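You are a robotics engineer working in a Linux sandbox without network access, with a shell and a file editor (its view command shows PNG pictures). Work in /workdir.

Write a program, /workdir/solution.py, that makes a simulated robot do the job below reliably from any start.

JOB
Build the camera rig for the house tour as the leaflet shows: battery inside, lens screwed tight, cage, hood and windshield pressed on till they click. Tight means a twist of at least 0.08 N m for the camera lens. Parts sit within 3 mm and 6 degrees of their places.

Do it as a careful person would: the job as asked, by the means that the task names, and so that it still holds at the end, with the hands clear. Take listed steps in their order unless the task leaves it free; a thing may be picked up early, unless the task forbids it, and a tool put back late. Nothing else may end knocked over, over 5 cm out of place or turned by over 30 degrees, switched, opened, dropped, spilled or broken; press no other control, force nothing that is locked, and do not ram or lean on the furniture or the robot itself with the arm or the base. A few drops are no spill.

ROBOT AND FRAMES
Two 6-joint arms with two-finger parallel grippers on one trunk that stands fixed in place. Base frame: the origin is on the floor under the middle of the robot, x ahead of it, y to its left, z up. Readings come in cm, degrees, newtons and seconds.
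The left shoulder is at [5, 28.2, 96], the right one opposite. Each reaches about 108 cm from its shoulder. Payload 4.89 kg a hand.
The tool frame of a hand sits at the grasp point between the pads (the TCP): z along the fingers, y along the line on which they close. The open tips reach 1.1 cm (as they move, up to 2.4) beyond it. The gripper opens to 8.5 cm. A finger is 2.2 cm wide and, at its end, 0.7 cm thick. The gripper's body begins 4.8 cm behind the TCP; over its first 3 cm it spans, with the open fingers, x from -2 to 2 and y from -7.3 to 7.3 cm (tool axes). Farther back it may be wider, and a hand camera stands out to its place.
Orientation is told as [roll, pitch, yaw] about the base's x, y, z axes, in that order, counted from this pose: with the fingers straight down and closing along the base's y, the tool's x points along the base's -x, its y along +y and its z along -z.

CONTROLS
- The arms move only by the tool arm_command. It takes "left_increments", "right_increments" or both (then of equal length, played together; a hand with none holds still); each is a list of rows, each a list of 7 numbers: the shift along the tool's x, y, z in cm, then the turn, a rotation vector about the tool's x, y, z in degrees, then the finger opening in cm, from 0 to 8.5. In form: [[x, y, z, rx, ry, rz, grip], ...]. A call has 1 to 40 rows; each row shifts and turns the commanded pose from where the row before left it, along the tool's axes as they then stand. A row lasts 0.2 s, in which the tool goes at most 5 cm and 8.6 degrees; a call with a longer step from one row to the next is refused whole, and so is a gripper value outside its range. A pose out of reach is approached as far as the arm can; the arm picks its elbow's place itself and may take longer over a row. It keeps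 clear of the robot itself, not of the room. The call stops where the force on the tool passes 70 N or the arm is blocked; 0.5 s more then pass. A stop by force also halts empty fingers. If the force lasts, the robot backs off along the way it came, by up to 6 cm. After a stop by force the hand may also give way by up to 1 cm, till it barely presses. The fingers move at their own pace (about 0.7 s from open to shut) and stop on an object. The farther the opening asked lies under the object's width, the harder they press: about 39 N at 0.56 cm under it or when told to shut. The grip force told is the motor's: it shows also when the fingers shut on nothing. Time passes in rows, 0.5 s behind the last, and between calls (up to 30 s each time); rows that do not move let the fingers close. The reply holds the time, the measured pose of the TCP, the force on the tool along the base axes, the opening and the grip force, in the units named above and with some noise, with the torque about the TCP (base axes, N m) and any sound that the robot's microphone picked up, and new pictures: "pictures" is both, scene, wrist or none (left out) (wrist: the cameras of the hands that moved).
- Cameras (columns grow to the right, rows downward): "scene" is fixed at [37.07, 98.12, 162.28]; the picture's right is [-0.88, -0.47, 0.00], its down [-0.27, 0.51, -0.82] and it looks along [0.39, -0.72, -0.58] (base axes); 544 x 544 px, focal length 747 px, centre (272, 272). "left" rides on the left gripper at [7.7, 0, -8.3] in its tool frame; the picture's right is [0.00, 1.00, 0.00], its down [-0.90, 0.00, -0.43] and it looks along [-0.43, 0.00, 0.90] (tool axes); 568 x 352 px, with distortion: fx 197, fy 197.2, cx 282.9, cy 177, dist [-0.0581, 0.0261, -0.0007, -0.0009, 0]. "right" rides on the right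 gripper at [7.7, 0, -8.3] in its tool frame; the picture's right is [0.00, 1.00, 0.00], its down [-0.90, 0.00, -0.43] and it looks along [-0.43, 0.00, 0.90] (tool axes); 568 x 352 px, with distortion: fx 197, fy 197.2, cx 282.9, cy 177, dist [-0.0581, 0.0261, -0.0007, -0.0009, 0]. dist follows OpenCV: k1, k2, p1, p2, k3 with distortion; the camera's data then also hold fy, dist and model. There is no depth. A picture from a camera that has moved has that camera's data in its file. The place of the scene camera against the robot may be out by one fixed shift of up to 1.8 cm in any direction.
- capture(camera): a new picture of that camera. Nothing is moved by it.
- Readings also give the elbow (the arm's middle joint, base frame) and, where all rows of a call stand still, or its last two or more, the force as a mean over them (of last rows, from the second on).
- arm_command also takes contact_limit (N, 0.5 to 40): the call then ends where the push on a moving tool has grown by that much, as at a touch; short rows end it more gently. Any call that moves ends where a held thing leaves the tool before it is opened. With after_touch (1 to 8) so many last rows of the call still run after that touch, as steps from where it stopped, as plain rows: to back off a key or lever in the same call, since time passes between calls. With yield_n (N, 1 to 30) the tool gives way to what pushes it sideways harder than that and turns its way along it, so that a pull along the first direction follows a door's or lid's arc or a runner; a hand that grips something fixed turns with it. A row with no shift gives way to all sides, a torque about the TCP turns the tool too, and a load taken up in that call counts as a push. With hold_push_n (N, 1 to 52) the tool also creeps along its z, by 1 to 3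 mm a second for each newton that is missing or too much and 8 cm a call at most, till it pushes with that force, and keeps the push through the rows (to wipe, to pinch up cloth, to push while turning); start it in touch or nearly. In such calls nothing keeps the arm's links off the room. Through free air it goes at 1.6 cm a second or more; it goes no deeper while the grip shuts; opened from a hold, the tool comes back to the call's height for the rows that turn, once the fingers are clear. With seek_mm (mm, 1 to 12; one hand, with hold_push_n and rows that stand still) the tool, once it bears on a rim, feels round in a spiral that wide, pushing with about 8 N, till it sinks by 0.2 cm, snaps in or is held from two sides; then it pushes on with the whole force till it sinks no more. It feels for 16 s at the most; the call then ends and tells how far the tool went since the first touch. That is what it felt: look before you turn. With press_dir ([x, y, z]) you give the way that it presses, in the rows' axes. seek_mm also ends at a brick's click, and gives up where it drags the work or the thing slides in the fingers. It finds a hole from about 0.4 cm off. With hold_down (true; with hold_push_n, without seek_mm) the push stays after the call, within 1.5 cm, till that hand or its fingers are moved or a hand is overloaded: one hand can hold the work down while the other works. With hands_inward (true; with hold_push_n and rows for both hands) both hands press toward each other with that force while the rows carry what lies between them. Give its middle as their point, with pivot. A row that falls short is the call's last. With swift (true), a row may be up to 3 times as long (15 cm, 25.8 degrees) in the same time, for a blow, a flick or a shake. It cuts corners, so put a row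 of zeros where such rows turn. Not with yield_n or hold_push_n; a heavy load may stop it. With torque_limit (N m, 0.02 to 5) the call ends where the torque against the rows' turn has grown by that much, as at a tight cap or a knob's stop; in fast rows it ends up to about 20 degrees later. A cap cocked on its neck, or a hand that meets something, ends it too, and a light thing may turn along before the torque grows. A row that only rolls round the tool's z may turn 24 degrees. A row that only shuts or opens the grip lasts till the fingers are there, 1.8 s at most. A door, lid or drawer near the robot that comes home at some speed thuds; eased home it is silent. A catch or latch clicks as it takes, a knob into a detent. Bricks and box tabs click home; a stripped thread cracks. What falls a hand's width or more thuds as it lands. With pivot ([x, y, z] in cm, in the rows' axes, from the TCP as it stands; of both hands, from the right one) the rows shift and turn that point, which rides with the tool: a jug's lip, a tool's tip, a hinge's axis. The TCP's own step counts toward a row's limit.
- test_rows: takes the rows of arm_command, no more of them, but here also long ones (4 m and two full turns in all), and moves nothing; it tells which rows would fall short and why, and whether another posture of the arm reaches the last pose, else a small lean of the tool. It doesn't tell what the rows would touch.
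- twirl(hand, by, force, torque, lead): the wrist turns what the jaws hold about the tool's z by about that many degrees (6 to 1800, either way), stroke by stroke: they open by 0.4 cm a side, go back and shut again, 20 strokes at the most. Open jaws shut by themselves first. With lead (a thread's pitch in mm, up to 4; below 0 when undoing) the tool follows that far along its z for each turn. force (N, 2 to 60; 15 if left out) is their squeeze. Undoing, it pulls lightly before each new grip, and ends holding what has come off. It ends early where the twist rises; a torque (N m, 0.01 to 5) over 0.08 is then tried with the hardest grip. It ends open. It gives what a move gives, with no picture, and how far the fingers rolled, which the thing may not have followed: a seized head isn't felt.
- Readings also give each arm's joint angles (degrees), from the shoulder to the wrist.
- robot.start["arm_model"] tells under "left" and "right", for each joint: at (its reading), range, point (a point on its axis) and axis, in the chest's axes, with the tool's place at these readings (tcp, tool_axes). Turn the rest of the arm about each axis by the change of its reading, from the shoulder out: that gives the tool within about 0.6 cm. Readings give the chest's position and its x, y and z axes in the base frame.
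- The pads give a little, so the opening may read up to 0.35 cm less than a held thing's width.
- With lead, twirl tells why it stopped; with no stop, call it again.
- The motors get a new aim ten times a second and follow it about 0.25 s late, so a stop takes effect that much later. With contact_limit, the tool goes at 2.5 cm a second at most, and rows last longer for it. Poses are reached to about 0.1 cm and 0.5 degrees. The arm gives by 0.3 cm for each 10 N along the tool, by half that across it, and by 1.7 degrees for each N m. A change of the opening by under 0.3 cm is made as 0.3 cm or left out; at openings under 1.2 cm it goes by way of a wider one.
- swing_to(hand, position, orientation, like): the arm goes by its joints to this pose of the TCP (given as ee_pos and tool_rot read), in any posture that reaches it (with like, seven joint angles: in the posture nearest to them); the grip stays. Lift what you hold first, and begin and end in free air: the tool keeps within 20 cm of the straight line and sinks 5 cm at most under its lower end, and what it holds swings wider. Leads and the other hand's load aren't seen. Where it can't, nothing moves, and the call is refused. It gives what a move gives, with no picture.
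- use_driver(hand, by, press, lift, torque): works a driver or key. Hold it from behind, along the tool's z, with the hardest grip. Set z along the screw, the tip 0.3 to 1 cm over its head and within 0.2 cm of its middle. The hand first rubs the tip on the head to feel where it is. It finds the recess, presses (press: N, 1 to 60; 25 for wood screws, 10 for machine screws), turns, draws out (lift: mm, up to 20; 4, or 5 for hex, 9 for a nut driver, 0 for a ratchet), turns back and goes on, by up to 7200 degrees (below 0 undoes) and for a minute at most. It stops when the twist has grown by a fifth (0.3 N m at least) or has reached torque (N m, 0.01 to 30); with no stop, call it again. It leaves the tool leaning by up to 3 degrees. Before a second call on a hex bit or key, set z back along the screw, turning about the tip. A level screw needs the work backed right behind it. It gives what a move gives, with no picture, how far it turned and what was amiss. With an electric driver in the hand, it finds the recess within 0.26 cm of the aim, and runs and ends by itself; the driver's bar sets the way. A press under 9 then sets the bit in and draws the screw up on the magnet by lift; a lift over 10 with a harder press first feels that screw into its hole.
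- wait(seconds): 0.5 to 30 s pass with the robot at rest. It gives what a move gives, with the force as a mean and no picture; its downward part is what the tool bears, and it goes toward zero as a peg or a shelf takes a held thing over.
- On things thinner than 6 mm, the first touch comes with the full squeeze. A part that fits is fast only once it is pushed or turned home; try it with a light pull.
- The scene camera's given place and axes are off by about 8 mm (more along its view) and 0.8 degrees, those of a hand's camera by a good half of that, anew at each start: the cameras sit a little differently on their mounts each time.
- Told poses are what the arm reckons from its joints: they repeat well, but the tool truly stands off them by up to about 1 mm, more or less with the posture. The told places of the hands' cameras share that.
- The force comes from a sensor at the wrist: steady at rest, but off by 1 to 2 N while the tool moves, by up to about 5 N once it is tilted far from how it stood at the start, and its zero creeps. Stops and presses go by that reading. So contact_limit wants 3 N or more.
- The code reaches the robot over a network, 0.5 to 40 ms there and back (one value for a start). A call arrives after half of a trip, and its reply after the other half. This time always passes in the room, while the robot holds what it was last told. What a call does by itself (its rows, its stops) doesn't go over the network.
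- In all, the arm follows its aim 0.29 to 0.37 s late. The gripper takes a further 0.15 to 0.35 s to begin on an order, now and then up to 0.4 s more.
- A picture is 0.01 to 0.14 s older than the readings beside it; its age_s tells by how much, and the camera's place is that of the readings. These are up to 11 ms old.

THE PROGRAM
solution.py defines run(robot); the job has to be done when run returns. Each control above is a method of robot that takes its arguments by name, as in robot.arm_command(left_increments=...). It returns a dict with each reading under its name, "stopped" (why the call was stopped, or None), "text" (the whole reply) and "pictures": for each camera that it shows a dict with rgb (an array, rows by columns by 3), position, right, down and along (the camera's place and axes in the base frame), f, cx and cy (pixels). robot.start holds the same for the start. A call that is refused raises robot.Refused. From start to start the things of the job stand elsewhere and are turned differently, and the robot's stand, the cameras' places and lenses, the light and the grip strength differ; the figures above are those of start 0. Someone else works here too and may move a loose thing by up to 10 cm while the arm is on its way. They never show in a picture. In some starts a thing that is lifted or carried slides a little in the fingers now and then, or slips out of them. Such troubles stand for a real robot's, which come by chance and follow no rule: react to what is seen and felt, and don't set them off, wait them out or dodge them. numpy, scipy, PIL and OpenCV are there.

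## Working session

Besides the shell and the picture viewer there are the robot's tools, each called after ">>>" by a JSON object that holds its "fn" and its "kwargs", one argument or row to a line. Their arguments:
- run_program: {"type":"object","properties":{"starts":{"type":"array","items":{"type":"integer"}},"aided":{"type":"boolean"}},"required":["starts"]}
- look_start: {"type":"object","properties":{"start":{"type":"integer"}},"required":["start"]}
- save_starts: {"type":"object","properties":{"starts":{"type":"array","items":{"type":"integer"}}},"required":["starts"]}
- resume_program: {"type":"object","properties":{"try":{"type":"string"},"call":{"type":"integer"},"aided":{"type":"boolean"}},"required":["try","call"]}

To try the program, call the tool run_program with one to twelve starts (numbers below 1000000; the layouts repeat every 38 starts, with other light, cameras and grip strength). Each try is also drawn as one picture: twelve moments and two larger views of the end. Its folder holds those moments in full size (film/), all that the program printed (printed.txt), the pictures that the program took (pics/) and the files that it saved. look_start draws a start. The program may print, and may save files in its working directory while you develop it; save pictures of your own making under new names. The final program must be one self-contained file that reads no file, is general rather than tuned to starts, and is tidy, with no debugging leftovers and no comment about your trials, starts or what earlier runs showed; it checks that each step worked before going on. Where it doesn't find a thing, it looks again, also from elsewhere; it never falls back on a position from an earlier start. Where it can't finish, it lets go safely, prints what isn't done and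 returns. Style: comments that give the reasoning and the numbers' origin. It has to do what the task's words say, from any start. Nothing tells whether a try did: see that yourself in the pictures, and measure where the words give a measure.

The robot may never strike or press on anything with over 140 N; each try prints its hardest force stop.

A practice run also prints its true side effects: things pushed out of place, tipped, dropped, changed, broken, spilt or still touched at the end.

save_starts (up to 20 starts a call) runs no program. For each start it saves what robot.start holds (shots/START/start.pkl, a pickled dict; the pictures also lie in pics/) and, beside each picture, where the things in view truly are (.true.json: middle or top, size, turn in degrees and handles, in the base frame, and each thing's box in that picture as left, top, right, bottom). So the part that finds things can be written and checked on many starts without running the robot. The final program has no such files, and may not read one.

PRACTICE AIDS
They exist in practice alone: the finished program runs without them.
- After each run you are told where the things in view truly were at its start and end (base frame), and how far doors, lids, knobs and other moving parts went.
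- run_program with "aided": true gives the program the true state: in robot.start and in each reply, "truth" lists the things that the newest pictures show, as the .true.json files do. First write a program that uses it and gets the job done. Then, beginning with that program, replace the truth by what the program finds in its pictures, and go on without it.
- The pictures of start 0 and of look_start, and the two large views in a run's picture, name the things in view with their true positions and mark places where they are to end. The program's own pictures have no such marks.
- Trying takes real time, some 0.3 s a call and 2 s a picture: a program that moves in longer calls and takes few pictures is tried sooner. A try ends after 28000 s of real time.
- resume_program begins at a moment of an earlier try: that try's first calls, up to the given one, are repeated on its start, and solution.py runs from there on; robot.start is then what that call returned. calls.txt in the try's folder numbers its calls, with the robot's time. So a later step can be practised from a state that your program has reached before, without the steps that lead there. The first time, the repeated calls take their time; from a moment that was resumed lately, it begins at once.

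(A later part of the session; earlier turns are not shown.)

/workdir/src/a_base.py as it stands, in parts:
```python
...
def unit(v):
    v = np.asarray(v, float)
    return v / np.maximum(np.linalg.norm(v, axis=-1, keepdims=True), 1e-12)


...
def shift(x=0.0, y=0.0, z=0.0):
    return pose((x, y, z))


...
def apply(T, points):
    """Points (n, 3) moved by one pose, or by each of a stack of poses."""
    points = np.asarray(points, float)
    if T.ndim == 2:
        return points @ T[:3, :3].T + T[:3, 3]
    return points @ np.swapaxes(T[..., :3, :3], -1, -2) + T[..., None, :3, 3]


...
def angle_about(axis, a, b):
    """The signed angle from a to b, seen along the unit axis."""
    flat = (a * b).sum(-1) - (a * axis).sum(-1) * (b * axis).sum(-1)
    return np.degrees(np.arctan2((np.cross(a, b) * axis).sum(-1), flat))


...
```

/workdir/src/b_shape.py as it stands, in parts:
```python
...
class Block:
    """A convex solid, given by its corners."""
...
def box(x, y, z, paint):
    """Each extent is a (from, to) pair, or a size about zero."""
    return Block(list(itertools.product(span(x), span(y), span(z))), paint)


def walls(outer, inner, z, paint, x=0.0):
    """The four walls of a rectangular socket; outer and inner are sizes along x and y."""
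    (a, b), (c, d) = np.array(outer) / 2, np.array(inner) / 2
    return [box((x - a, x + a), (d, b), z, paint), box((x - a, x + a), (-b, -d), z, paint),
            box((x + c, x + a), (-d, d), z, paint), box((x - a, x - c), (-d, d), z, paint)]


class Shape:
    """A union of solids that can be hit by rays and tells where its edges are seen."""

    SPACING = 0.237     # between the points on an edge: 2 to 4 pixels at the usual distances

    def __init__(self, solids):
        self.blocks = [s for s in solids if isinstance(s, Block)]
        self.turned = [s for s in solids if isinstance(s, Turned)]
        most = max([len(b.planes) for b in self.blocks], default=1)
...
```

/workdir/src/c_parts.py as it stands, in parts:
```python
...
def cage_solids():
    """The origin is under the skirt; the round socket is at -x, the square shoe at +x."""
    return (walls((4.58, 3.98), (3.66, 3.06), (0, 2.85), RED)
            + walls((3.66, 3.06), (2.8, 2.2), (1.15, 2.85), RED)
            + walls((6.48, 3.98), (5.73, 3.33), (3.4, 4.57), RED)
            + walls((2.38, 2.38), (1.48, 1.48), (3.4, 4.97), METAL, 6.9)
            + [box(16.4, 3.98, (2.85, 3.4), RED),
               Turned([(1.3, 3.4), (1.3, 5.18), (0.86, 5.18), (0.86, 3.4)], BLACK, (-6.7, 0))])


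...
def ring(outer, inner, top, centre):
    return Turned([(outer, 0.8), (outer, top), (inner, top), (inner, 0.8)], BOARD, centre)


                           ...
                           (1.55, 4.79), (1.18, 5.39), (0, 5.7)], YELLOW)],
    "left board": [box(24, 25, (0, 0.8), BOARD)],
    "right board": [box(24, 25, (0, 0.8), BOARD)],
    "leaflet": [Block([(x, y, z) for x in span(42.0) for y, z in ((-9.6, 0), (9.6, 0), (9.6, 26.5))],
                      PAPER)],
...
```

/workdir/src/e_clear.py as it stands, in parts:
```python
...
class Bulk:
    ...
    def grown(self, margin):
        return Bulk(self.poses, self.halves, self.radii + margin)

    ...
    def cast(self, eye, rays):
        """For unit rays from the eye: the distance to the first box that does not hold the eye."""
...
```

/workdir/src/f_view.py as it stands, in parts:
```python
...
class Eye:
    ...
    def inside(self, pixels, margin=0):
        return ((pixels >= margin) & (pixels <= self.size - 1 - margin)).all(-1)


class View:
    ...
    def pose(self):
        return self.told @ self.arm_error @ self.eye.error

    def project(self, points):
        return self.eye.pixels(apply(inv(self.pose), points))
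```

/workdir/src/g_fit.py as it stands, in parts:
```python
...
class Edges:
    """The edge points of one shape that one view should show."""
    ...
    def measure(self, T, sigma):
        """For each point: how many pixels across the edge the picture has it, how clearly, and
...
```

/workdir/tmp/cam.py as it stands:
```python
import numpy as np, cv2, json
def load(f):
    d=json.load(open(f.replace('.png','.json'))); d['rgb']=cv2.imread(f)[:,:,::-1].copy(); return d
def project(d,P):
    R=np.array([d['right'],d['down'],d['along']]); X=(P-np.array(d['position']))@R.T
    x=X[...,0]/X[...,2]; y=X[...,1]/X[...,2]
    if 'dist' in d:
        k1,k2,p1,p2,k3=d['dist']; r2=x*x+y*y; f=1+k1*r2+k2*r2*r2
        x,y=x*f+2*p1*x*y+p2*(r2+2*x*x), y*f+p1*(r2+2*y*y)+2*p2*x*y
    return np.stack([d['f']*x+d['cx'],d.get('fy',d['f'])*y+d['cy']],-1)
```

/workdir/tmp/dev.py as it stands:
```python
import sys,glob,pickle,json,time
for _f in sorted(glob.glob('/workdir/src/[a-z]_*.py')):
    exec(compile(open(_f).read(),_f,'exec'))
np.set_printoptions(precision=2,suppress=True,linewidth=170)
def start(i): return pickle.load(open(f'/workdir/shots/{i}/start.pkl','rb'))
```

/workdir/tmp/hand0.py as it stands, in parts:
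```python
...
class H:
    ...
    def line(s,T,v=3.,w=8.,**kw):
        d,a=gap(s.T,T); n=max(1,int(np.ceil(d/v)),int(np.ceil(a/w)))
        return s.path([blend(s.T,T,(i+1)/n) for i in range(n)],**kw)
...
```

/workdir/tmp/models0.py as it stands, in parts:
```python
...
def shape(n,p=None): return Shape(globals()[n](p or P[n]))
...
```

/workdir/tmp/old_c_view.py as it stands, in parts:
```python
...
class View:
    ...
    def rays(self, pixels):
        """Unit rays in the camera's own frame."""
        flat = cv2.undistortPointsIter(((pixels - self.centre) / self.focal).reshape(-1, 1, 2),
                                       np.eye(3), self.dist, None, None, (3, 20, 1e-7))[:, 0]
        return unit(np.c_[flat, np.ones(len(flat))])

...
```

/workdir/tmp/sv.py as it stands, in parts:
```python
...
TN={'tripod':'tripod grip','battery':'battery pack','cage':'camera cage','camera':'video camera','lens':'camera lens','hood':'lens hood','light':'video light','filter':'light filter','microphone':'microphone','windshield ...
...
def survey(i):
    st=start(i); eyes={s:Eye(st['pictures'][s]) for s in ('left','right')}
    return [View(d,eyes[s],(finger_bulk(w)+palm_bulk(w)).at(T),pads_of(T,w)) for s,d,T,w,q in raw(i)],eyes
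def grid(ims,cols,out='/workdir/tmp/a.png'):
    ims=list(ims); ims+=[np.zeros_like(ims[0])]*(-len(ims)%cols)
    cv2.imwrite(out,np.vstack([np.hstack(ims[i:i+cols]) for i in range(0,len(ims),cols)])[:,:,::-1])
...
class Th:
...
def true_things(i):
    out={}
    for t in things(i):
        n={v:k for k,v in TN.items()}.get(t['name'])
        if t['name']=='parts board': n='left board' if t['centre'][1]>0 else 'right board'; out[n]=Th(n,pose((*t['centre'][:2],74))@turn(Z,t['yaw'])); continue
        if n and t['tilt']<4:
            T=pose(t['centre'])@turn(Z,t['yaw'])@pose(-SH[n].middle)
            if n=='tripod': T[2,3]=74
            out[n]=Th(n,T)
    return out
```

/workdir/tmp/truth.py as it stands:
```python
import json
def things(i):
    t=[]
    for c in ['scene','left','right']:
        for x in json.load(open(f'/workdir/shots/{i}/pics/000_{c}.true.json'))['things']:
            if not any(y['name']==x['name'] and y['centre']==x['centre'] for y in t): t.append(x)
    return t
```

View /workdir/tmp/a.png

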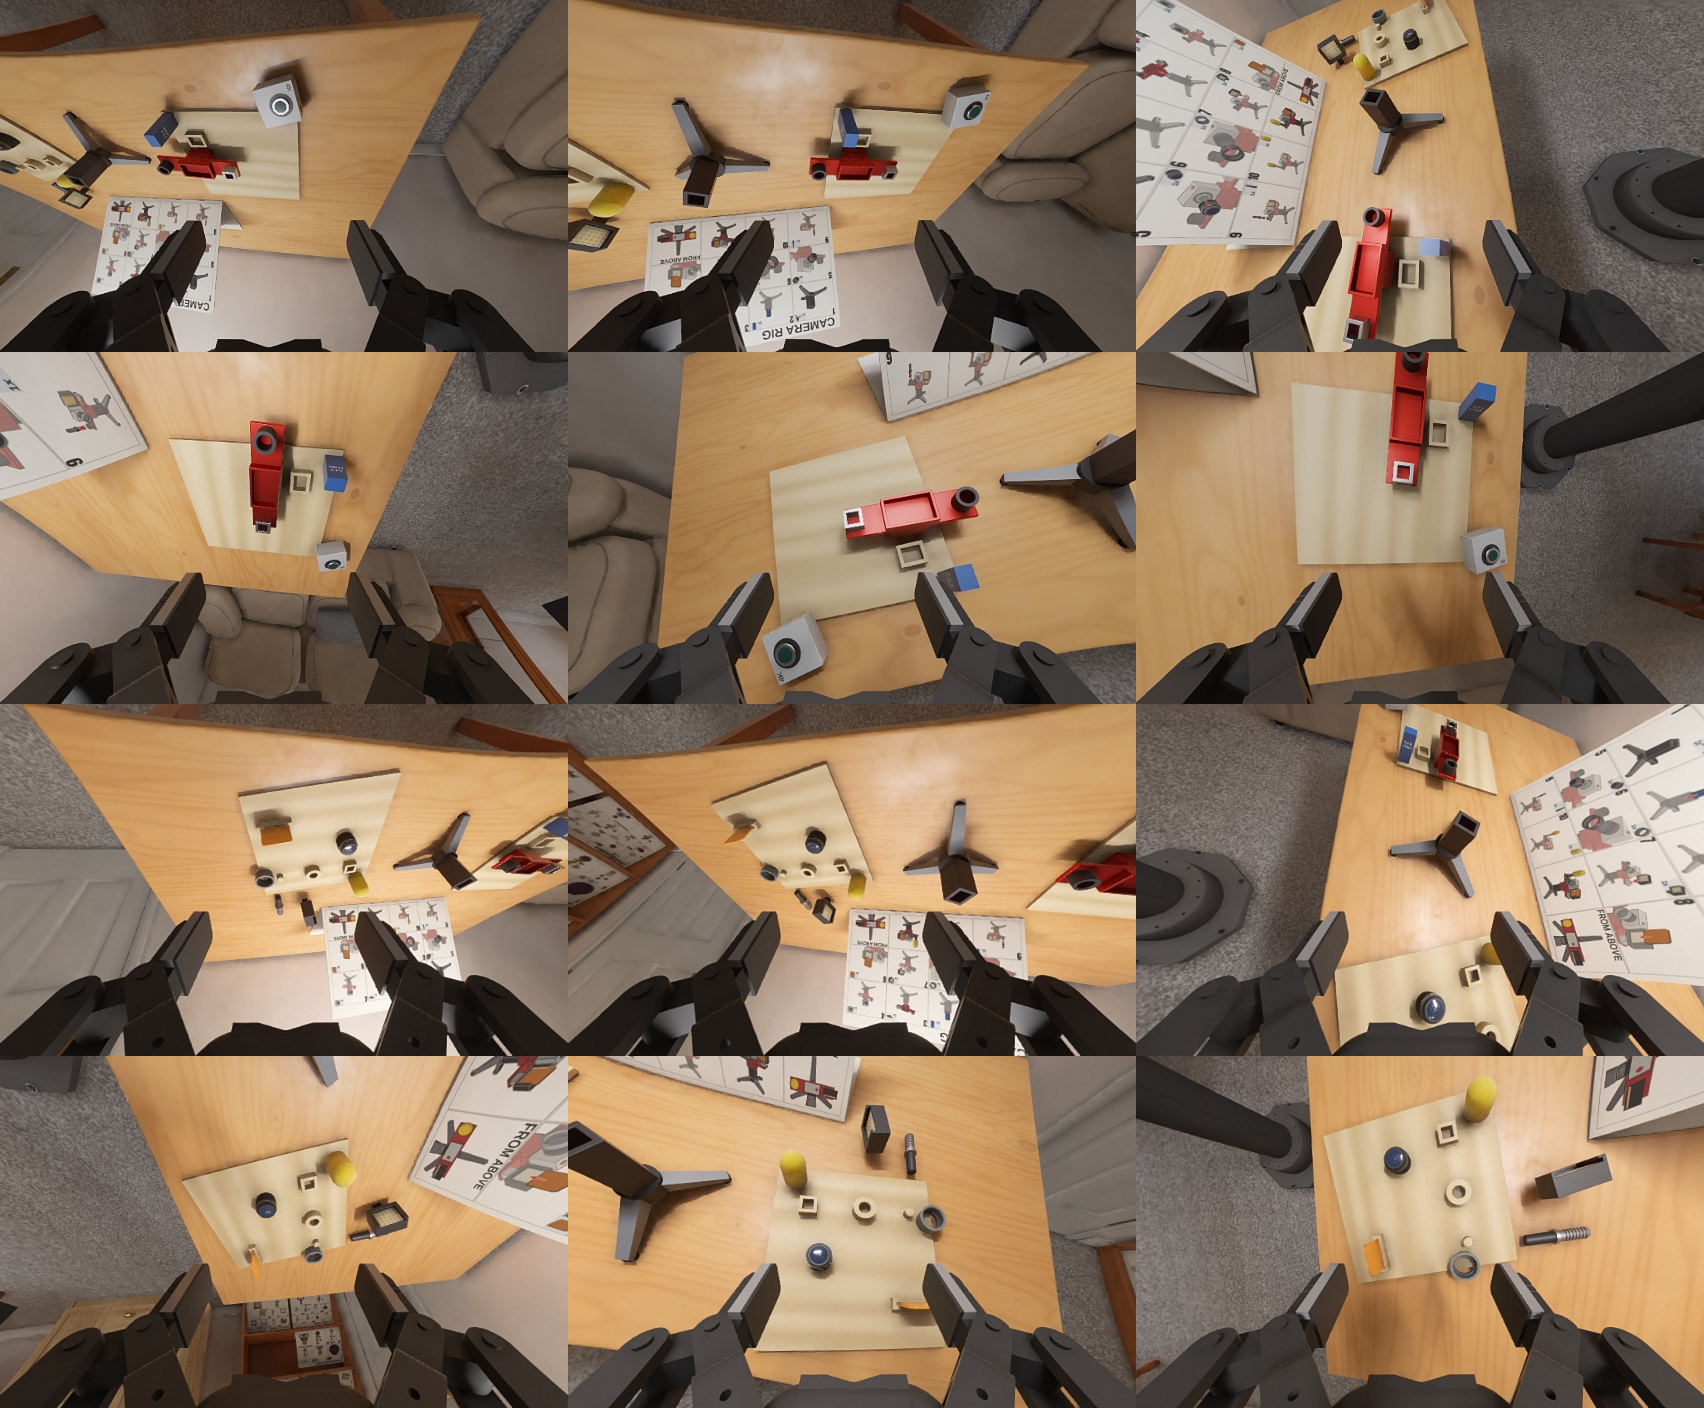

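```bash
cd /workdir/tmp && cat >> sv.py <<'E'
def calibrated(i):
    V,eyes=survey(i); e,P,ae=pickle.load(open('/workdir/tmp/cal.pkl','rb'))[i]
    for s in eyes: eyes[s].error=e[s]
    for v,a in zip(V,ae): v.arm_error=a
    return V,eyes,{n:Th(n,T) for n,T in P.items()}
def ortho(v,F,xs,ys):
    u,w=np.meshgrid(xs,ys); P=apply(F,np.stack([u,w,0*u],-1)); m=v.project(P).astype(np.float32)
    im=cv2.remap(v.rgb,m[...,0],m[...,1],cv2.INTER_CUBIC).astype(np.float32)
    e=v.pose[:3,3]; r=unit(P.reshape(-1,3)-e); ok=v.eye.inside(m,2)&np.isinf(v.robot_bulk.grown(.3).cast(e,r)).reshape(u.shape)&(apply(inv(v.pose),P)[...,2]>3)
    im[~ok]=np.nan; return im
E
cat > t6.py <<'E'
from sv import *
import warnings; warnings.simplefilter('ignore')
out=[]
for b,idx in (('left board',(3,4,5)),('right board',(10,11,12))):
  for z in (2.0,):
    S=[]
    for i in range(12):
        V,eyes,T=calibrated(i)
        if b not in T: continue
        print(i,b,T[b].pose[:3,3],angle_about(Z,X,T[b].pose[:3,0]).round())
        for k in idx: S.append(ortho(V[k],T[b].pose@shift(z=z),np.linspace(-14,14,701),np.linspace(14,-14,701)))
    im=np.nan_to_num(np.nanmedian(S,0)).clip(0,255).astype(np.uint8)
    for g in range(-14,15,2):
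        p=int((g+14)*25); cv2.line(im,(p,0),(p,8),(0,0,0)); cv2.putText(im,str(g),(p-5,20),0,.4,(0,0,0)); cv2.line(im,(0,p),(8,p),(0,0,0)); cv2.putText(im,str(-g),(10,p+4),0,.4,(0,0,0))
    out.append(im)
grid(out,2)
E
python t6.py
```

```text
1 left board [87.24 28.95 74.  ] -92.0
2 left board [79.93 21.37 74.  ] -88.0
4 left board [84.26 30.57 73.99] -95.0
5 left board [81.06 21.59 73.99] -90.0
6 left board [80.73 36.39 74.  ] -92.0
7 left board [78.98 31.22 73.99] -85.0
8 left board [79.77 29.82 73.99] -85.0
9 left board [81.54 27.77 73.98] -80.0
0 right board [ 84.67 -31.81  73.99] -100.0
2 right board [ 82.34 -34.79  73.99] -94.0
4 right board [ 88.17 -29.09  74.01] -82.0
5 right board [ 81.02 -35.43  73.99] -90.0
6 right board [ 80.97 -20.58  73.99] -90.0
7 right board [ 82.44 -26.61  73.99] -90.0
8 right board [ 82.25 -31.62  74.01] -88.0
9 right board [ 78.14 -31.95  73.99] -89.0
10 right board [ 80.93 -30.64  74.  ] -90.0
11 right board [ 87.93 -35.74  73.99] -91.0
```

View /workdir/tmp/a.png

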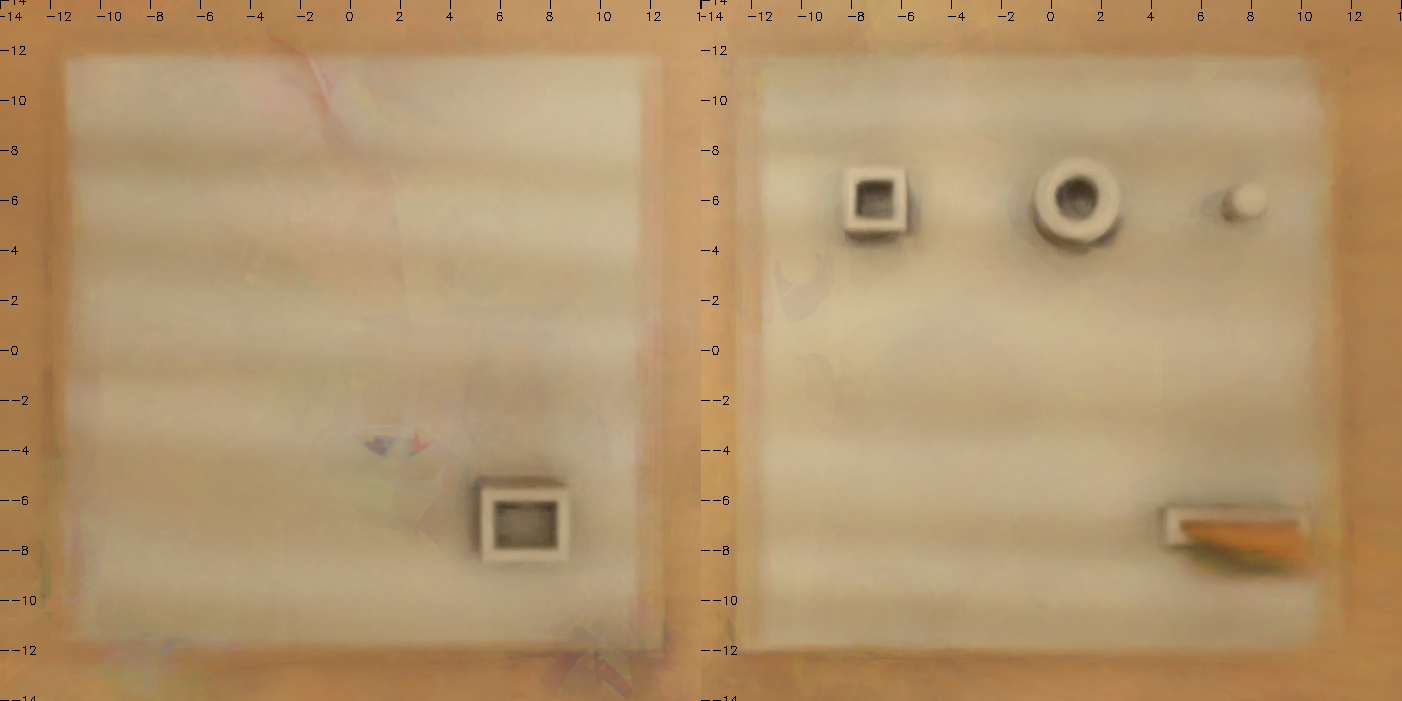

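```bash
cd /workdir/tmp && python - <<'E'
from sv import *
import collections
c=collections.Counter()
for i in range(38):
    for t in things(i):
        if t['name'] not in TN.values(): c[t['name']]+=1
        if t['name']=='leaflet': print(i,t['centre'],t['yaw'],t['tilt'],t['size'])
print(c)
E
cat > dims.py <<'E'
from sv import *
def dimfit(make,p,data,steps=(.2,.1,.05),keys=None,sig=1.):
    def score(p):
        sh=Shape(make(**p)); tot=0;n=0
        for v,T,others in data:
            e=Edges(v,sh,T,v.robot_bulk,others)
            if len(e.points)<4: continue
            _,off,clear,_=e.measure(T,1.3*sig); tot+=(np.minimum(2*clear,1)*np.exp(-.5*(off/.6/sig)**2)).sum(); n+=len(off)
        return tot/n
    best=score(p)
    for st in steps:
        for k in keys or p:
            for sg in (1,-1):
                mv=False
                while True:
                    q=dict(p); q[k]=round(p[k]+sg*st,3); s=score(q)
                    if s<=best: break
                    p,best,mv=q,s,True
                if mv: break
    print(p,round(best,3)); return p
E
cat > t7.py <<'E'
from dims import *
D={'left board':[],'right board':[]}
for i in (0,1,2,4,5,6,7,8):
    V,eyes,T=calibrated(i)
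    for b,idx in (('left board',(1,3,4,5)),('right board',(8,10,11,12))):
        if b in T: D[b]+=[(V[k],T[b].pose,[t for n,t in T.items() if n!=b]) for k in idx]
def sock(x,y,a,b,w,top): return [Block(s.corners+[0,y,0],BOARD) for s in walls((a,b),(a-2*w,b-2*w),(.8,top),BOARD,x)]
dimfit(sock,dict(x=7,y=-7,a=3.6,b=3,w=.5,top=2.),D['left board'])
R=D['right board']
dimfit(sock,dict(x=-7,y=6,a=2.5,b=2.5,w=.5,top=2.),R)
dimfit(sock,dict(x=7.5,y=-7,a=5.8,b=1.5,w=.5,top=2.),R)
dimfit(lambda x,y,a,b,top:[ring(a,b,top,(x,y))],dict(x=1,y=6,a=1.7,b=.85,top=2.),R)
dimfit(lambda x,y,a,top:[ring(a,0,top,(x,y))],dict(x=7.7,y=6,a=.75,top=2.),R)
E
time python t7.py
```

```text
Counter({'parts board': 62})
{'x': 7, 'y': -7, 'a': 3.55, 'b': 2.9, 'w': 0.5, 'top': 1.95} 0.688
{'x': -7.05, 'y': 6, 'a': 2.5, 'b': 2.45, 'w': 0.5, 'top': 2.2} 0.709
{'x': 7.45, 'y': -7, 'a': 5.65, 'b': 1.35, 'w': 1.15, 'top': 2.0} 0.678
{'x': 1, 'y': 6.05, 'a': 1.65, 'b': 0.85, 'top': 2.35} 0.715
{'x': 8.0, 'y': 6.05, 'a': 0.65, 'top': 2.0} 0.648
real	0m20.611s
user	0m15.564s
sys	0m5.244s
```

```bash
cd /workdir/tmp && cat > t8.py <<'E'
from sv import *
import warnings; warnings.simplefilter('ignore')
out=[]
for i in range(12):
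    V,eyes,T=calibrated(i)
    S=[ortho(v,shift(z=74),np.linspace(45,145,251),np.linspace(80,-80,401)) for v in V]
    im=np.nan_to_num(np.nanmedian(S,0)).clip(0,255).astype(np.uint8)
    for x in (60,80,100,120,140): cv2.line(im,(int((x-45)*2.5),0),(int((x-45)*2.5),12),(255,255,255))
    for y in range(-60,61,20): cv2.line(im,(0,int((80-y)*2.5)),(12,int((80-y)*2.5)),(255,255,255))
    out.append(im)
grid(out,6)
E
python t8.py
```

```text
(no output)
```

View /workdir/tmp/a.png

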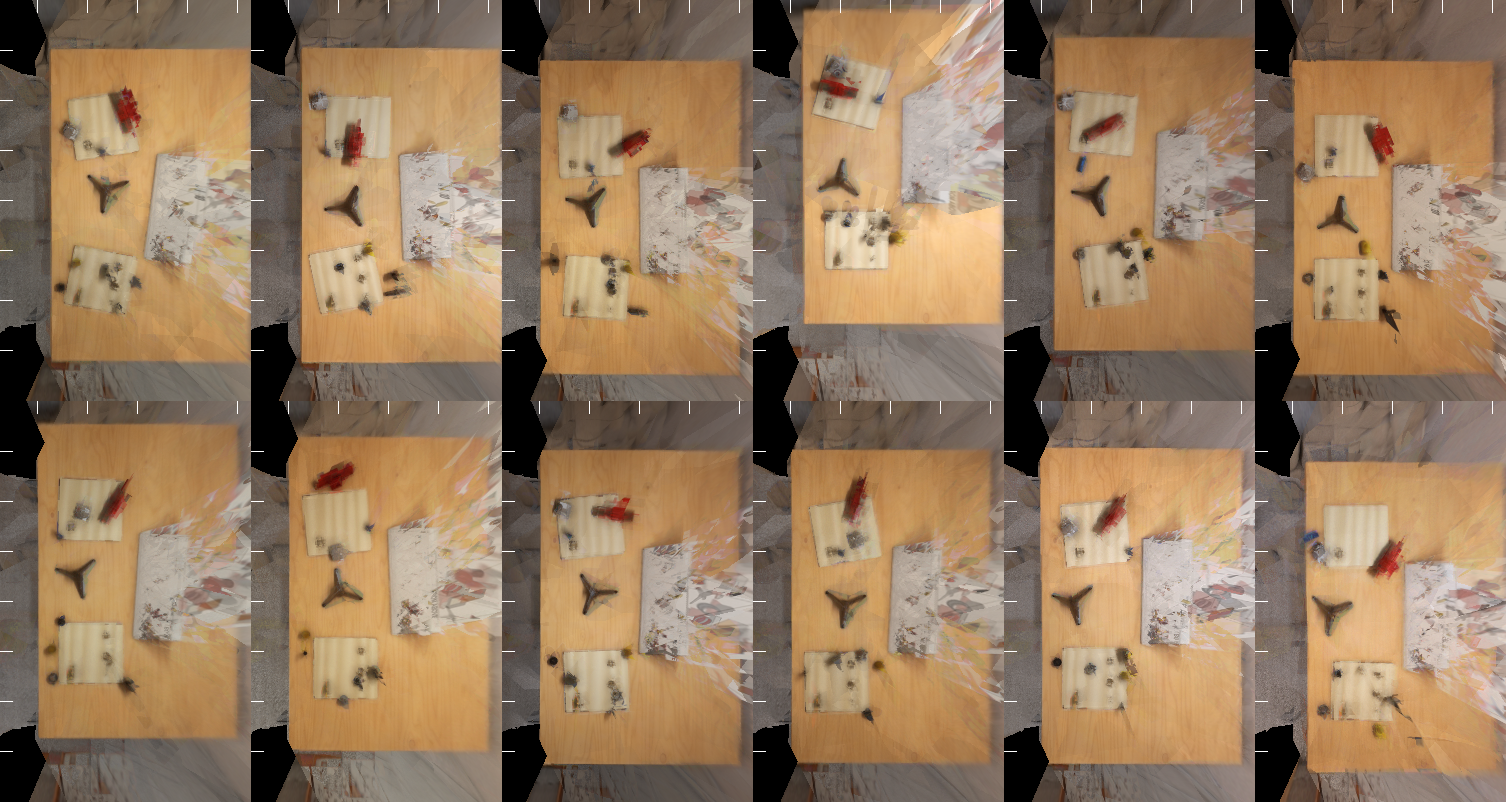

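```bash
cd /workdir && python - <<'E'
s=open('src/b_shape.py').read()
old=s[s.index('def walls('):s.index('class Shape:')]
new='''def walls(outer, inner, z, paint, centre=(0, 0)):
    """The four walls of a rectangular socket; outer and inner are sizes along x and y."""
    (a, b), (c, d), (x, y) = np.array(outer) / 2, np.array(inner) / 2, centre
    return [box(np.add(x, xs), np.add(y, ys), z, paint) for xs, ys in (
        ((-a, a), (d, b)), ((-a, a), (-b, -d)), ((c, a), (-d, d)), ((-a, -c), (-d, d)))]


'''
open('src/b_shape.py','w').write(s.replace(old,new))
s=open('src/c_parts.py').read()
s=s.replace("METAL, 6.9)","METAL, (6.9, 0))")
s=s.replace('''    "left board": [box(24, 25, (0, 0.8), BOARD)],
    "right board": [box(24, 25, (0, 0.8), BOARD)],
''','''    "left board": [box(24, 25, (0, 0.8), BOARD),
                   *walls((3.55, 2.95), (2.55, 1.95), (0.8, 2.0), BOARD, (7, -7))],
    "right board": [box(24, 25, (0, 0.8), BOARD), ring(1.65, 0.85, 2.4, (1, 6)),
                    ring(0.65, 0, 2.0, (8, 6)),
                    *walls((2.5, 2.5), (1.5, 1.5), (0.8, 2.2), BOARD, (-7, 6)),
                    *walls((5.7, 1.4), (4.7, 0.4), (0.8, 2.0), BOARD, (7.5, -7))],
    "table": [box(80, 125, (-3, 0), TABLE)],
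''')
open('src/c_parts.py','w').write(s)
E
cd tmp && cat > t9.py <<'E'
from sv import *
V,eyes,T=calibrated(1)
ims=[V[k].rgb for k in (2,4,6,9,11,13)]
grid([cv2.resize(i,None,fx=1.4,fy=1.4,interpolation=cv2.INTER_CUBIC) for i in ims[2:]]+[cv2.resize(start(i)['pictures']['scene']['rgb'][60:340,0:452].copy(),(795,493),interpolation=cv2.INTER_CUBIC) for i in (1,3)],2)
E
python t9.py
```

```text
(no output)
```

View /workdir/tmp/a.png

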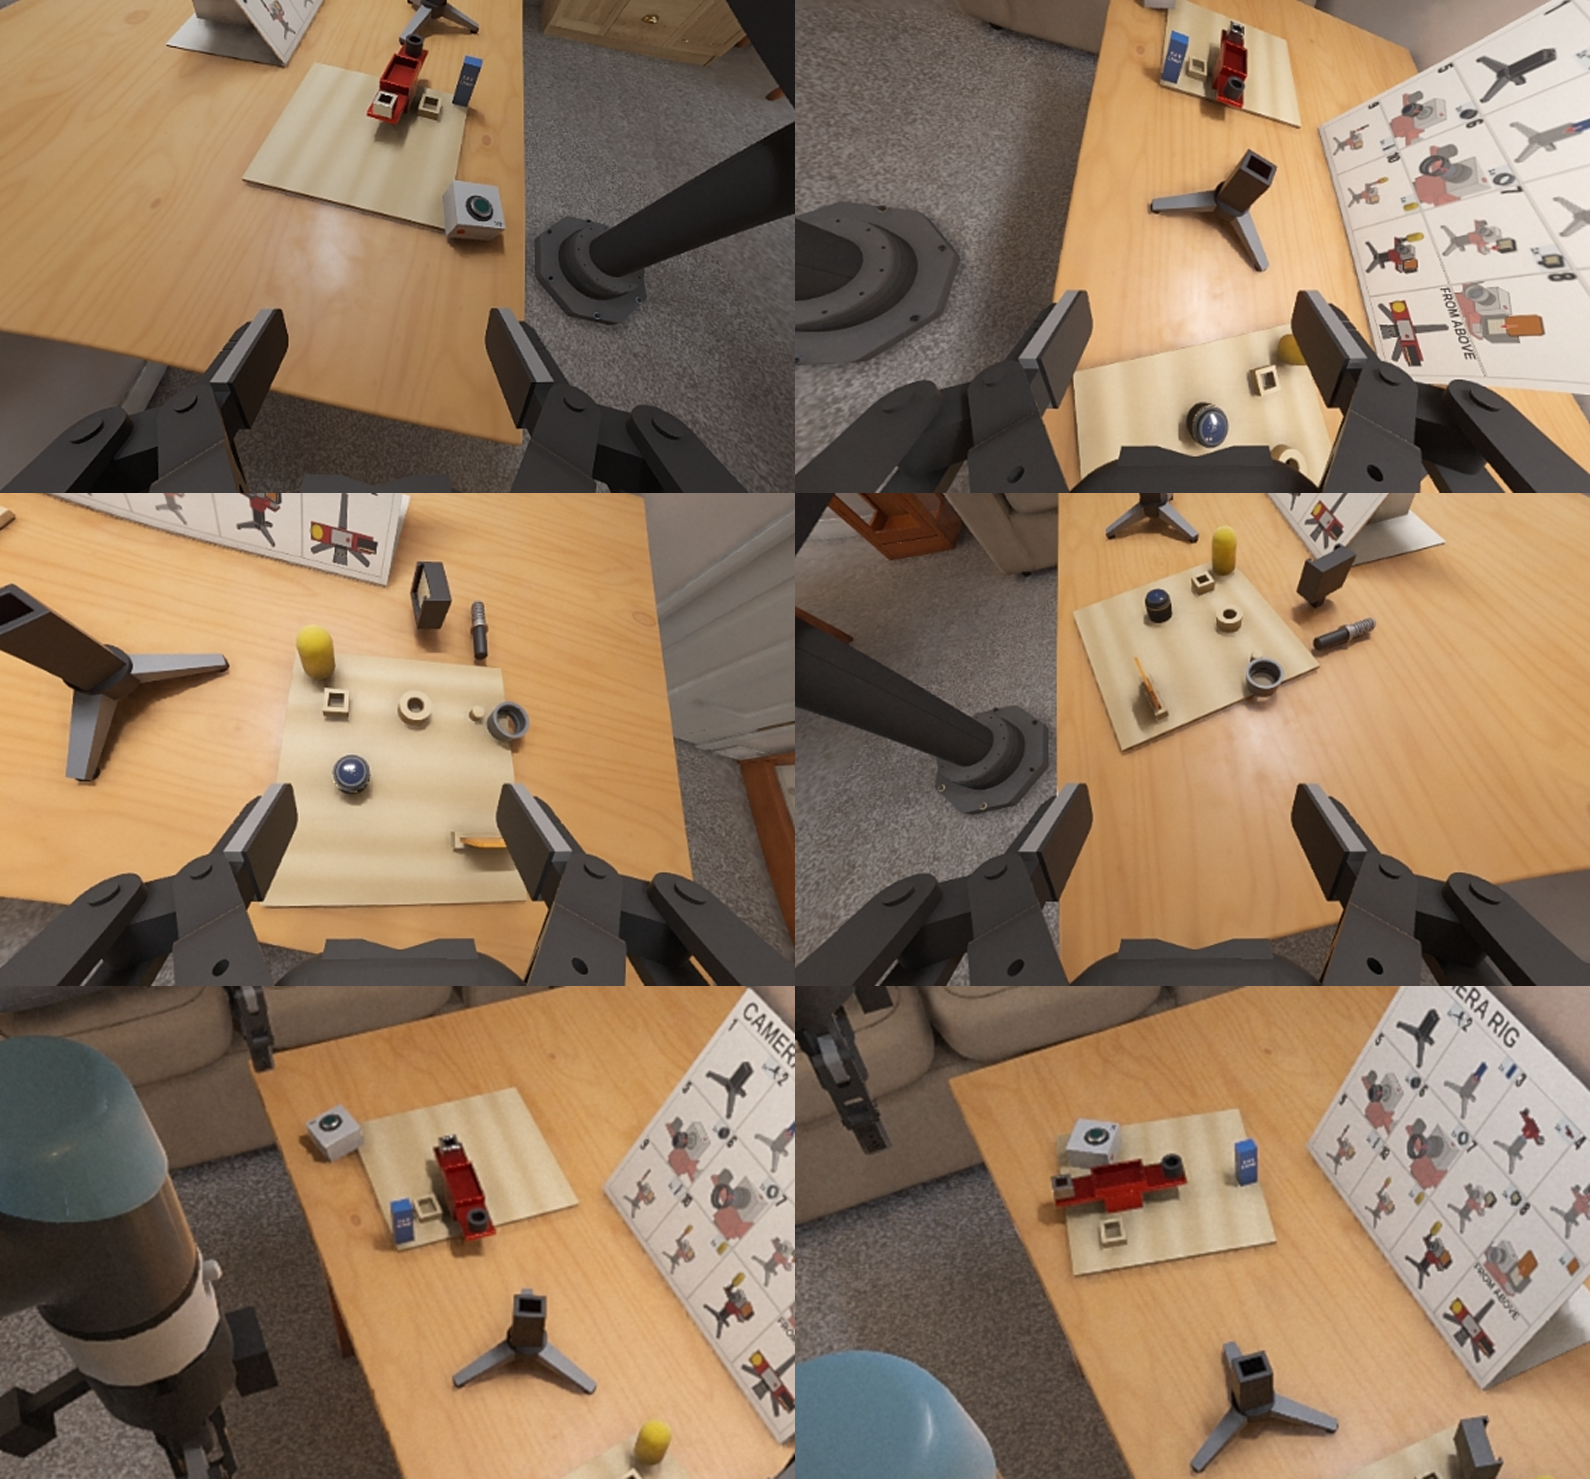

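```bash
cd /workdir/tmp && cat > t10.py <<'E'
from sv import *
names='BLACK GREY PALE METAL RED BLUE GLASS GREEN ORANGE YELLOW PANEL PAPER BOARD TABLE'.split()
data=[]
for i in range(12):
    V,eyes,T=calibrated(i); meds=[]
    for k,v in enumerate(V):
        e=v.pose[:3,3]; rays=v.eye.rays@v.pose[:3,:3].T
        small=cv2.resize(v.rgb,None,fx=.5,fy=.5,interpolation=cv2.INTER_AREA).reshape(-1,3)
        t=(74-e[2])/np.minimum(rays[:,2],-1e-6); P=e+t[:,None]*rays
        depth=t.copy(); paint=np.where((P[:,0]>67)&(P[:,0]<99)&(np.abs(P[:,1]-4)<52),TABLE,-1); who=np.full(len(t),-1)
        if 'left board' not in T: paint[(P[:,1]>6)]=-1
        if 'right board' not in T: paint[(P[:,1]<0)]=-1
        for n,th in T.items():
            b=inv(th.pose); d,_,p=th.shape.cast(apply(b,e),rays@b[:3,:3].T); w=d<depth; depth[w]=d[w]; paint[w]=p[w]; who[w]=list(SOLIDS).index(n)
        paint[v.robot_bulk.grown(.3).cast(e,rays)<depth]=-1
        m=np.median(small[paint==TABLE],0) if (paint==TABLE).sum()>200 else np.zeros(3); meds.append(m)
        pm=paint.reshape(v.eye.grid_shape); core=(ndimage.minimum_filter(pm,2)==ndimage.maximum_filter(pm,2)).ravel()
        ok=(paint>=0)
        data.append((i,k,small[ok],paint[ok],who[ok],core[ok],m))
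    meds=np.array(meds); print(i,meds[:,0].astype(int),np.median(meds[:7],0),np.median(meds[7:],0))
pickle.dump(data,open('col.pkl','wb'))
E
python t10.py
```

```text
0 [218 201 212   0 212   0 208 202 192 185 187 181 171 179] [208. 160. 102.] [185. 147.  97.]
1 [174 184 201 202 182 169 176 223 213 216   0 228   0 202] [182. 144.  99.] [213. 166. 108.]
2 [175 183 194 168 167 171 166 208 216 211 189 216 220 202] [171. 126.  82.] [211. 164. 102.]
3 [202 200 190   0 189   0 204 255 239 243   0 249   0 227] [190. 151. 106.] [239. 197. 137.]
4 [163 193 196 187 193 167 178 203 188 174 194 186 175 188] [187. 144.  98.] [188. 142.  92.]
5 [192 200 212 183 198 174 171 199 204 193 186 191 204 193] [192. 140.  89.] [193. 146.  91.]
6 [175 197 202 189 190 194 181 191 187 193 186 182 167 179] [190. 148.  96.] [186. 144.  94.]
7 [198 203 200 197 195 198 208 198 203 199 207 204 200 198] [198. 148.  92.] [200. 153.  93.]
8 [176 214 194 185 166 184 176 209 217 213 207 192 213 202] [184. 141.  97.] [209. 168. 115.]
9 [185 211 209 208 182 207 187 205 191 182 185 179 201 196] [207. 156.  98.] [191. 146.  95.]
10 [238 236 226   0 226   0 246 205 209 216 215 201 203 204] [226. 179. 123.] [205. 161. 114.]
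11 [229 213 237   0 214   0 213 243 221 211 224 218 232 221] [213. 175. 127.] [221. 173. 119.]
```

```bash
cd /workdir/tmp && cat > t11.py <<'E'
from sv import *
names='BLACK GREY PALE METAL RED BLUE GLASS GREEN ORANGE YELLOW PANEL PAPER BOARD TABLE'.split()
data=pickle.load(open('col.pkl','rb'))
REF=np.array([200,153,100.])
def feat(c):
    l=np.log(c+15.); return np.stack([l.mean(-1),l[...,0]-l[...,2],l[...,1]-(l[...,0]+l[...,2])/2],-1)
C={p:[] for p in range(14)}
for i in range(12):
    for side in (0,1):
        D=[d for d in data if d[0]==i and (d[1]>=7)==side]
        m=np.median(np.vstack([d[2][d[3]==TABLE] for d in D]),0); g=REF/m
        for d in D:
            for p in C: 
                c=d[2][(d[3]==p)&d[5]]; c=c[::20] if p==TABLE else c[::5] if p==BOARD else c
                C[p].append(c*g)
C={p:np.vstack(c) for p,c in C.items()}
pickle.dump(C,open('C.pkl','wb'))
ims=[]
for p,c in C.items():
    if len(c)==0: continue
    f=feat(c); print(names[p],len(c),np.median(c,0),np.median(f,0),f.std(0))
    row=[]
    for a,b,ra,rb in ((1,0,(-1.3,2.3),(3,5.8)),(1,2,(-1.3,2.3),(-.9,.9))):
        h=np.histogram2d(f[:,b],f[:,a],[70,90],[rb,ra])[0][::-1]; h=np.log(1+h/h.sum()*3000); im=cv2.applyColorMap((h/h.max()*255).astype(np.uint8),cv2.COLORMAP_INFERNO)[...,::-1]
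        im=cv2.resize(im,None,fx=3,fy=3,interpolation=cv2.INTER_NEAREST); cv2.putText(im,names[p],(3,14),0,.5,(255,255,255)); cv2.line(im,(97,0),(97,210),(60,60,60)); cv2.rectangle(im,(0,0),(270,210),(90,90,90)); row.append(im)
    ims.append(np.hstack(row))
grid(ims,3)
E
python t11.py
```

```text
BLACK 69433 [52.17 38.76 29.66] [ 3.99  0.37 -0.01] [0.38 0.2  0.05]
GREY 42829 [114.43 107.28 103.23] [ 4.82  0.09 -0.01] [0.35 0.19 0.02]
PALE 12606 [168.56 161.16 157.28] [ 5.18  0.07 -0.01] [0.26 0.11 0.01]
METAL 7536 [106.44  85.72  70.34] [ 4.62  0.32 -0.01] [0.39 0.22 0.09]
RED 29169 [137.36  33.52  23.71] [ 4.18  1.35 -0.48] [0.45 0.32 0.15]
BLUE 10368 [71.58 79.27 93.88] [ 4.59 -0.23 -0.05] [0.27 0.28 0.03]
GLASS 1039 [65.37 66.83 82.2 ] [ 4.45 -0.18 -0.06] [0.28 0.16 0.03]
GREEN 543 [42.31 66.78 63.44] [ 4.27 -0.31  0.19] [0.39 0.21 0.1 ]
ORANGE 4142 [161.42  99.45  36.56] [4.63 1.2  0.15] [0.21 0.24 0.06]
YELLOW 11193 [155.56 116.88  37.11] [4.65 1.19 0.35] [0.27 0.25 0.11]
PANEL 1118 [134.96 113.66  80.6 ] [4.81 0.43 0.06] [0.29 0.1  0.02]
BOARD 98822 [195.02 171.   134.41] [5.19 0.34 0.05] [0.21 0.08 0.02]
TABLE 47224 [200.95 153.88 100.  ] [5.08 0.63 0.06] [0.21 0.15 0.05]
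```

View /workdir/tmp/a.png

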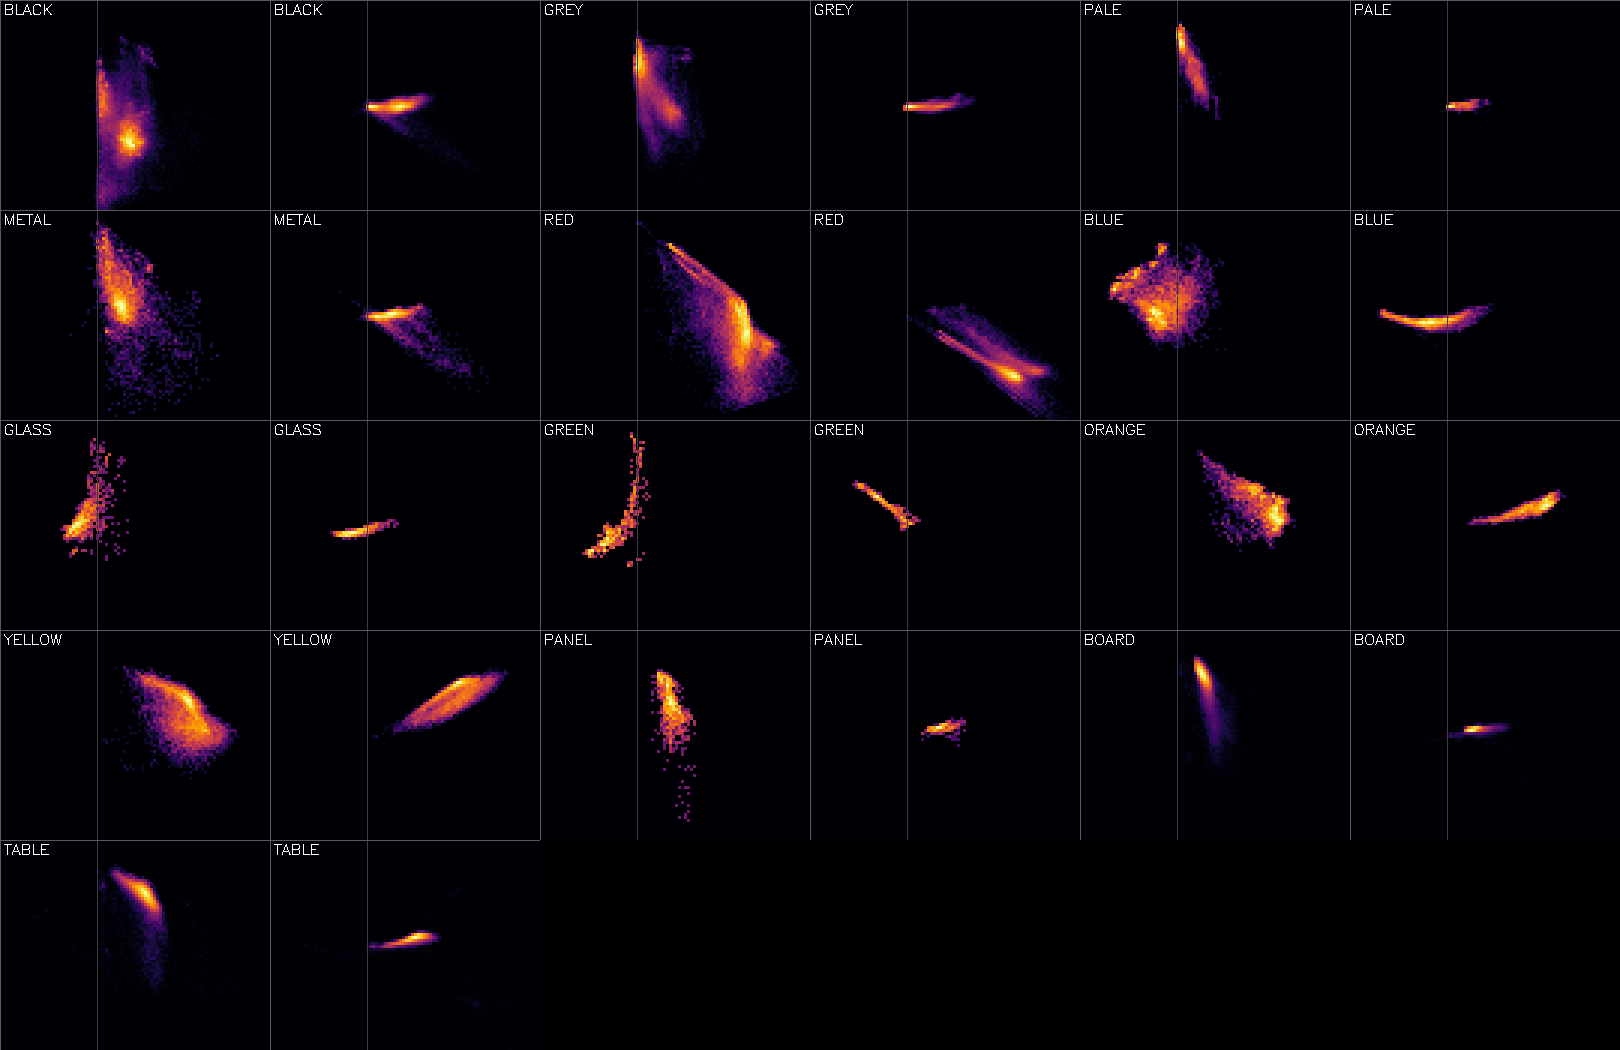

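```bash
cd /workdir/tmp && cat > swfit.py <<'E'
from sv import *
names='BLACK GREY PALE METAL RED BLUE GLASS GREEN ORANGE YELLOW PANEL PAPER BOARD TABLE ROOM'.split()
AX=np.array([[1/3,1/3,1/3],[1,0,-1],[-.5,1,-.5]]).T/[.16,.10,.04]
def fitsw(c,K=12,seed=0):
    rng=np.random.default_rng(seed); f=np.log(c[rng.permutation(len(c))[:8000]]+15.)@AX; best=None
    for rep in range(4):
        m=f[rng.choice(len(f),K,replace=False)]
        for it in range(120):
            d=((f[:,None]-m)**2).sum(-1); k=(1+d/5)**-4.; r=k/(k.sum(1,keepdims=True)+K*3e-5); w=r/(1+d/5)
            m=(w.T@f)/w.sum(0)[:,None]
        ll=np.log(k.mean(1)+3e-5).mean()
        if best is None or ll>best[0]: best=(ll,m)
    m=best[1]; rgb=(np.exp(m@np.linalg.inv(AX))-15).clip(0,255).round().astype(int); rgb=rgb[np.argsort(-rgb.sum(1))]
    return ' '.join('%02x%02x%02x'%tuple(x) for x in rgb),best[0]
def table(C):
    out=[]
    for n in names:
        s,ll=fitsw(C[n]); out.append('    %s: "%s",'%(n,s)); print(n,len(C[n]),round(ll,2))
    return 'SWATCHES = {\n'+'\n'.join(out)+'\n}\n'
if __name__=='__main__':
    C0=pickle.load(open('C.pkl','rb')); C={names[p]:c for p,c in C0.items()}
    room=[];paper=[]
    for i in range(12):
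        V,eyes,T=calibrated(i)
        for v in V:
            e=v.pose[:3,3]; rays=v.eye.rays[::13]@v.pose[:3,:3].T; small=cv2.resize(v.rgb,None,fx=.5,fy=.5,interpolation=cv2.INTER_AREA).reshape(-1,3)[::13]
            t=(74-e[2])/np.minimum(rays[:,2],-1e-6); P=e+t[:,None]*rays
            room.append(small[(P[:,0]<58)|(np.abs(P[:,1])>78)]); paper.append(small[(P[:,0]>109)&(P[:,0]<118)&(np.abs(P[:,1]-3)<8)&np.isinf(v.robot_bulk.cast(e,rays))])
    C['ROOM']=np.vstack(room); C['PAPER']=np.vstack(paper)
    open('sw.txt','w').write(table(C))
E
time python swfit.py; cat sw.txt
```

```text
BLACK 69433 -2.61
GREY 42829 -2.06
PALE 12606 -1.23
METAL 7536 -2.91
RED 29169 -3.79
BLUE 10368 -2.68
GLASS 1039 -1.8
GREEN 543 -2.2
ORANGE 4142 -2.25
YELLOW 11193 -3.03
PANEL 1118 -1.69
PAPER 2799 -1.52
BOARD 98822 -0.87
TABLE 47224 -1.44
ROOM 171028 -2.39
SWATCHES = {
    BLACK: "967552 5c5654 4a4441 37312e 3c2b1e 30231b 30231b 30231a 30231a 30231a 30231a 0f0c0b",
    GREY: "817c7a 817c7a 817c7a 817c7a 817c7a 817c7a 817b7a 5b524e 58473b 4e3b2d 4c3829 362f2a",
    PALE: "b4ada9 b4ada9 b4ada9 b4ada9 b4ada9 b4ada9 b4ada9 b4ada9 86776a 7e6e61 6d5d4e 6d5d4e",
    METAL: "c4b7b0 93857c 947658 7b6c63 615144 5d4d40 654c37 5c4b3e 5c4b3e 5b4b3d 591b16 331c19",
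    RED: "f08f85 da5e53 c43b30 b42d23 9f241b 753e2a 831b14 6f2619 80170b 6d1b11 540e0a 480604",
    BLUE: "8b96b4 5571a0 41659d 77685c 625f69 404d6a 564e50 3d4256 3c4153 3b3f4f 3b3f4e 413e43",
    GLASS: "bbb3ae 746f72 535158 4e4d57 4b4b56 434452 393d4e 393d4e 383c4e 383c4e 383c4e 383c4e",
    GREEN: "cbcaca 727874 57605d 3f4c48 2f413d 2d403d 26413e 25403d 25403d 213e3b 213e3b 163837",
    ORANGE: "bc9165 b57737 b0763c b67734 a37241 b16c23 a76421 93551d 93551d 93551d 93551d 875021",
    YELLOW: "c09f5c c5a64c bd9e3b bc9d31 b59429 b49329 926b19 8f6212 7b5928 7c5820 825a17 7b551a",
    PANEL: "ab9571 ab9571 ab9471 ab9471 826d4d 826d4d 826d4d 826d4d 826d4d 786244 705839 54442f",
    PAPER: "bdb0a5 bdb0a5 bdb0a5 bdb0a5 bdb0a5 bdb0a5 bdb0a5 bdb0a5 bdb0a5 bdb0a5 bdb0a5 5e4e44",
    BOARD: "c3ab87 c3ab87 c3ab87 c3ab87 c3ab87 c3ab87 c3ab87 c3ab87 c3ab87 c3ab87 c3ab87 685137",
    TABLE: "d3ae8c cfa375 ca9b68 c99965 c89863 c79662 c69661 c59560 c59560 c4935e bf8e59 593c23",
    ROOM: "a3968d 736962 726861 716760 71665f 70665f 574e48 5d4b3c 332f2c 24201d 271e18 1a1613",
}
real	0m20.605s
user	0m19.849s
sys	0m0.226s
```

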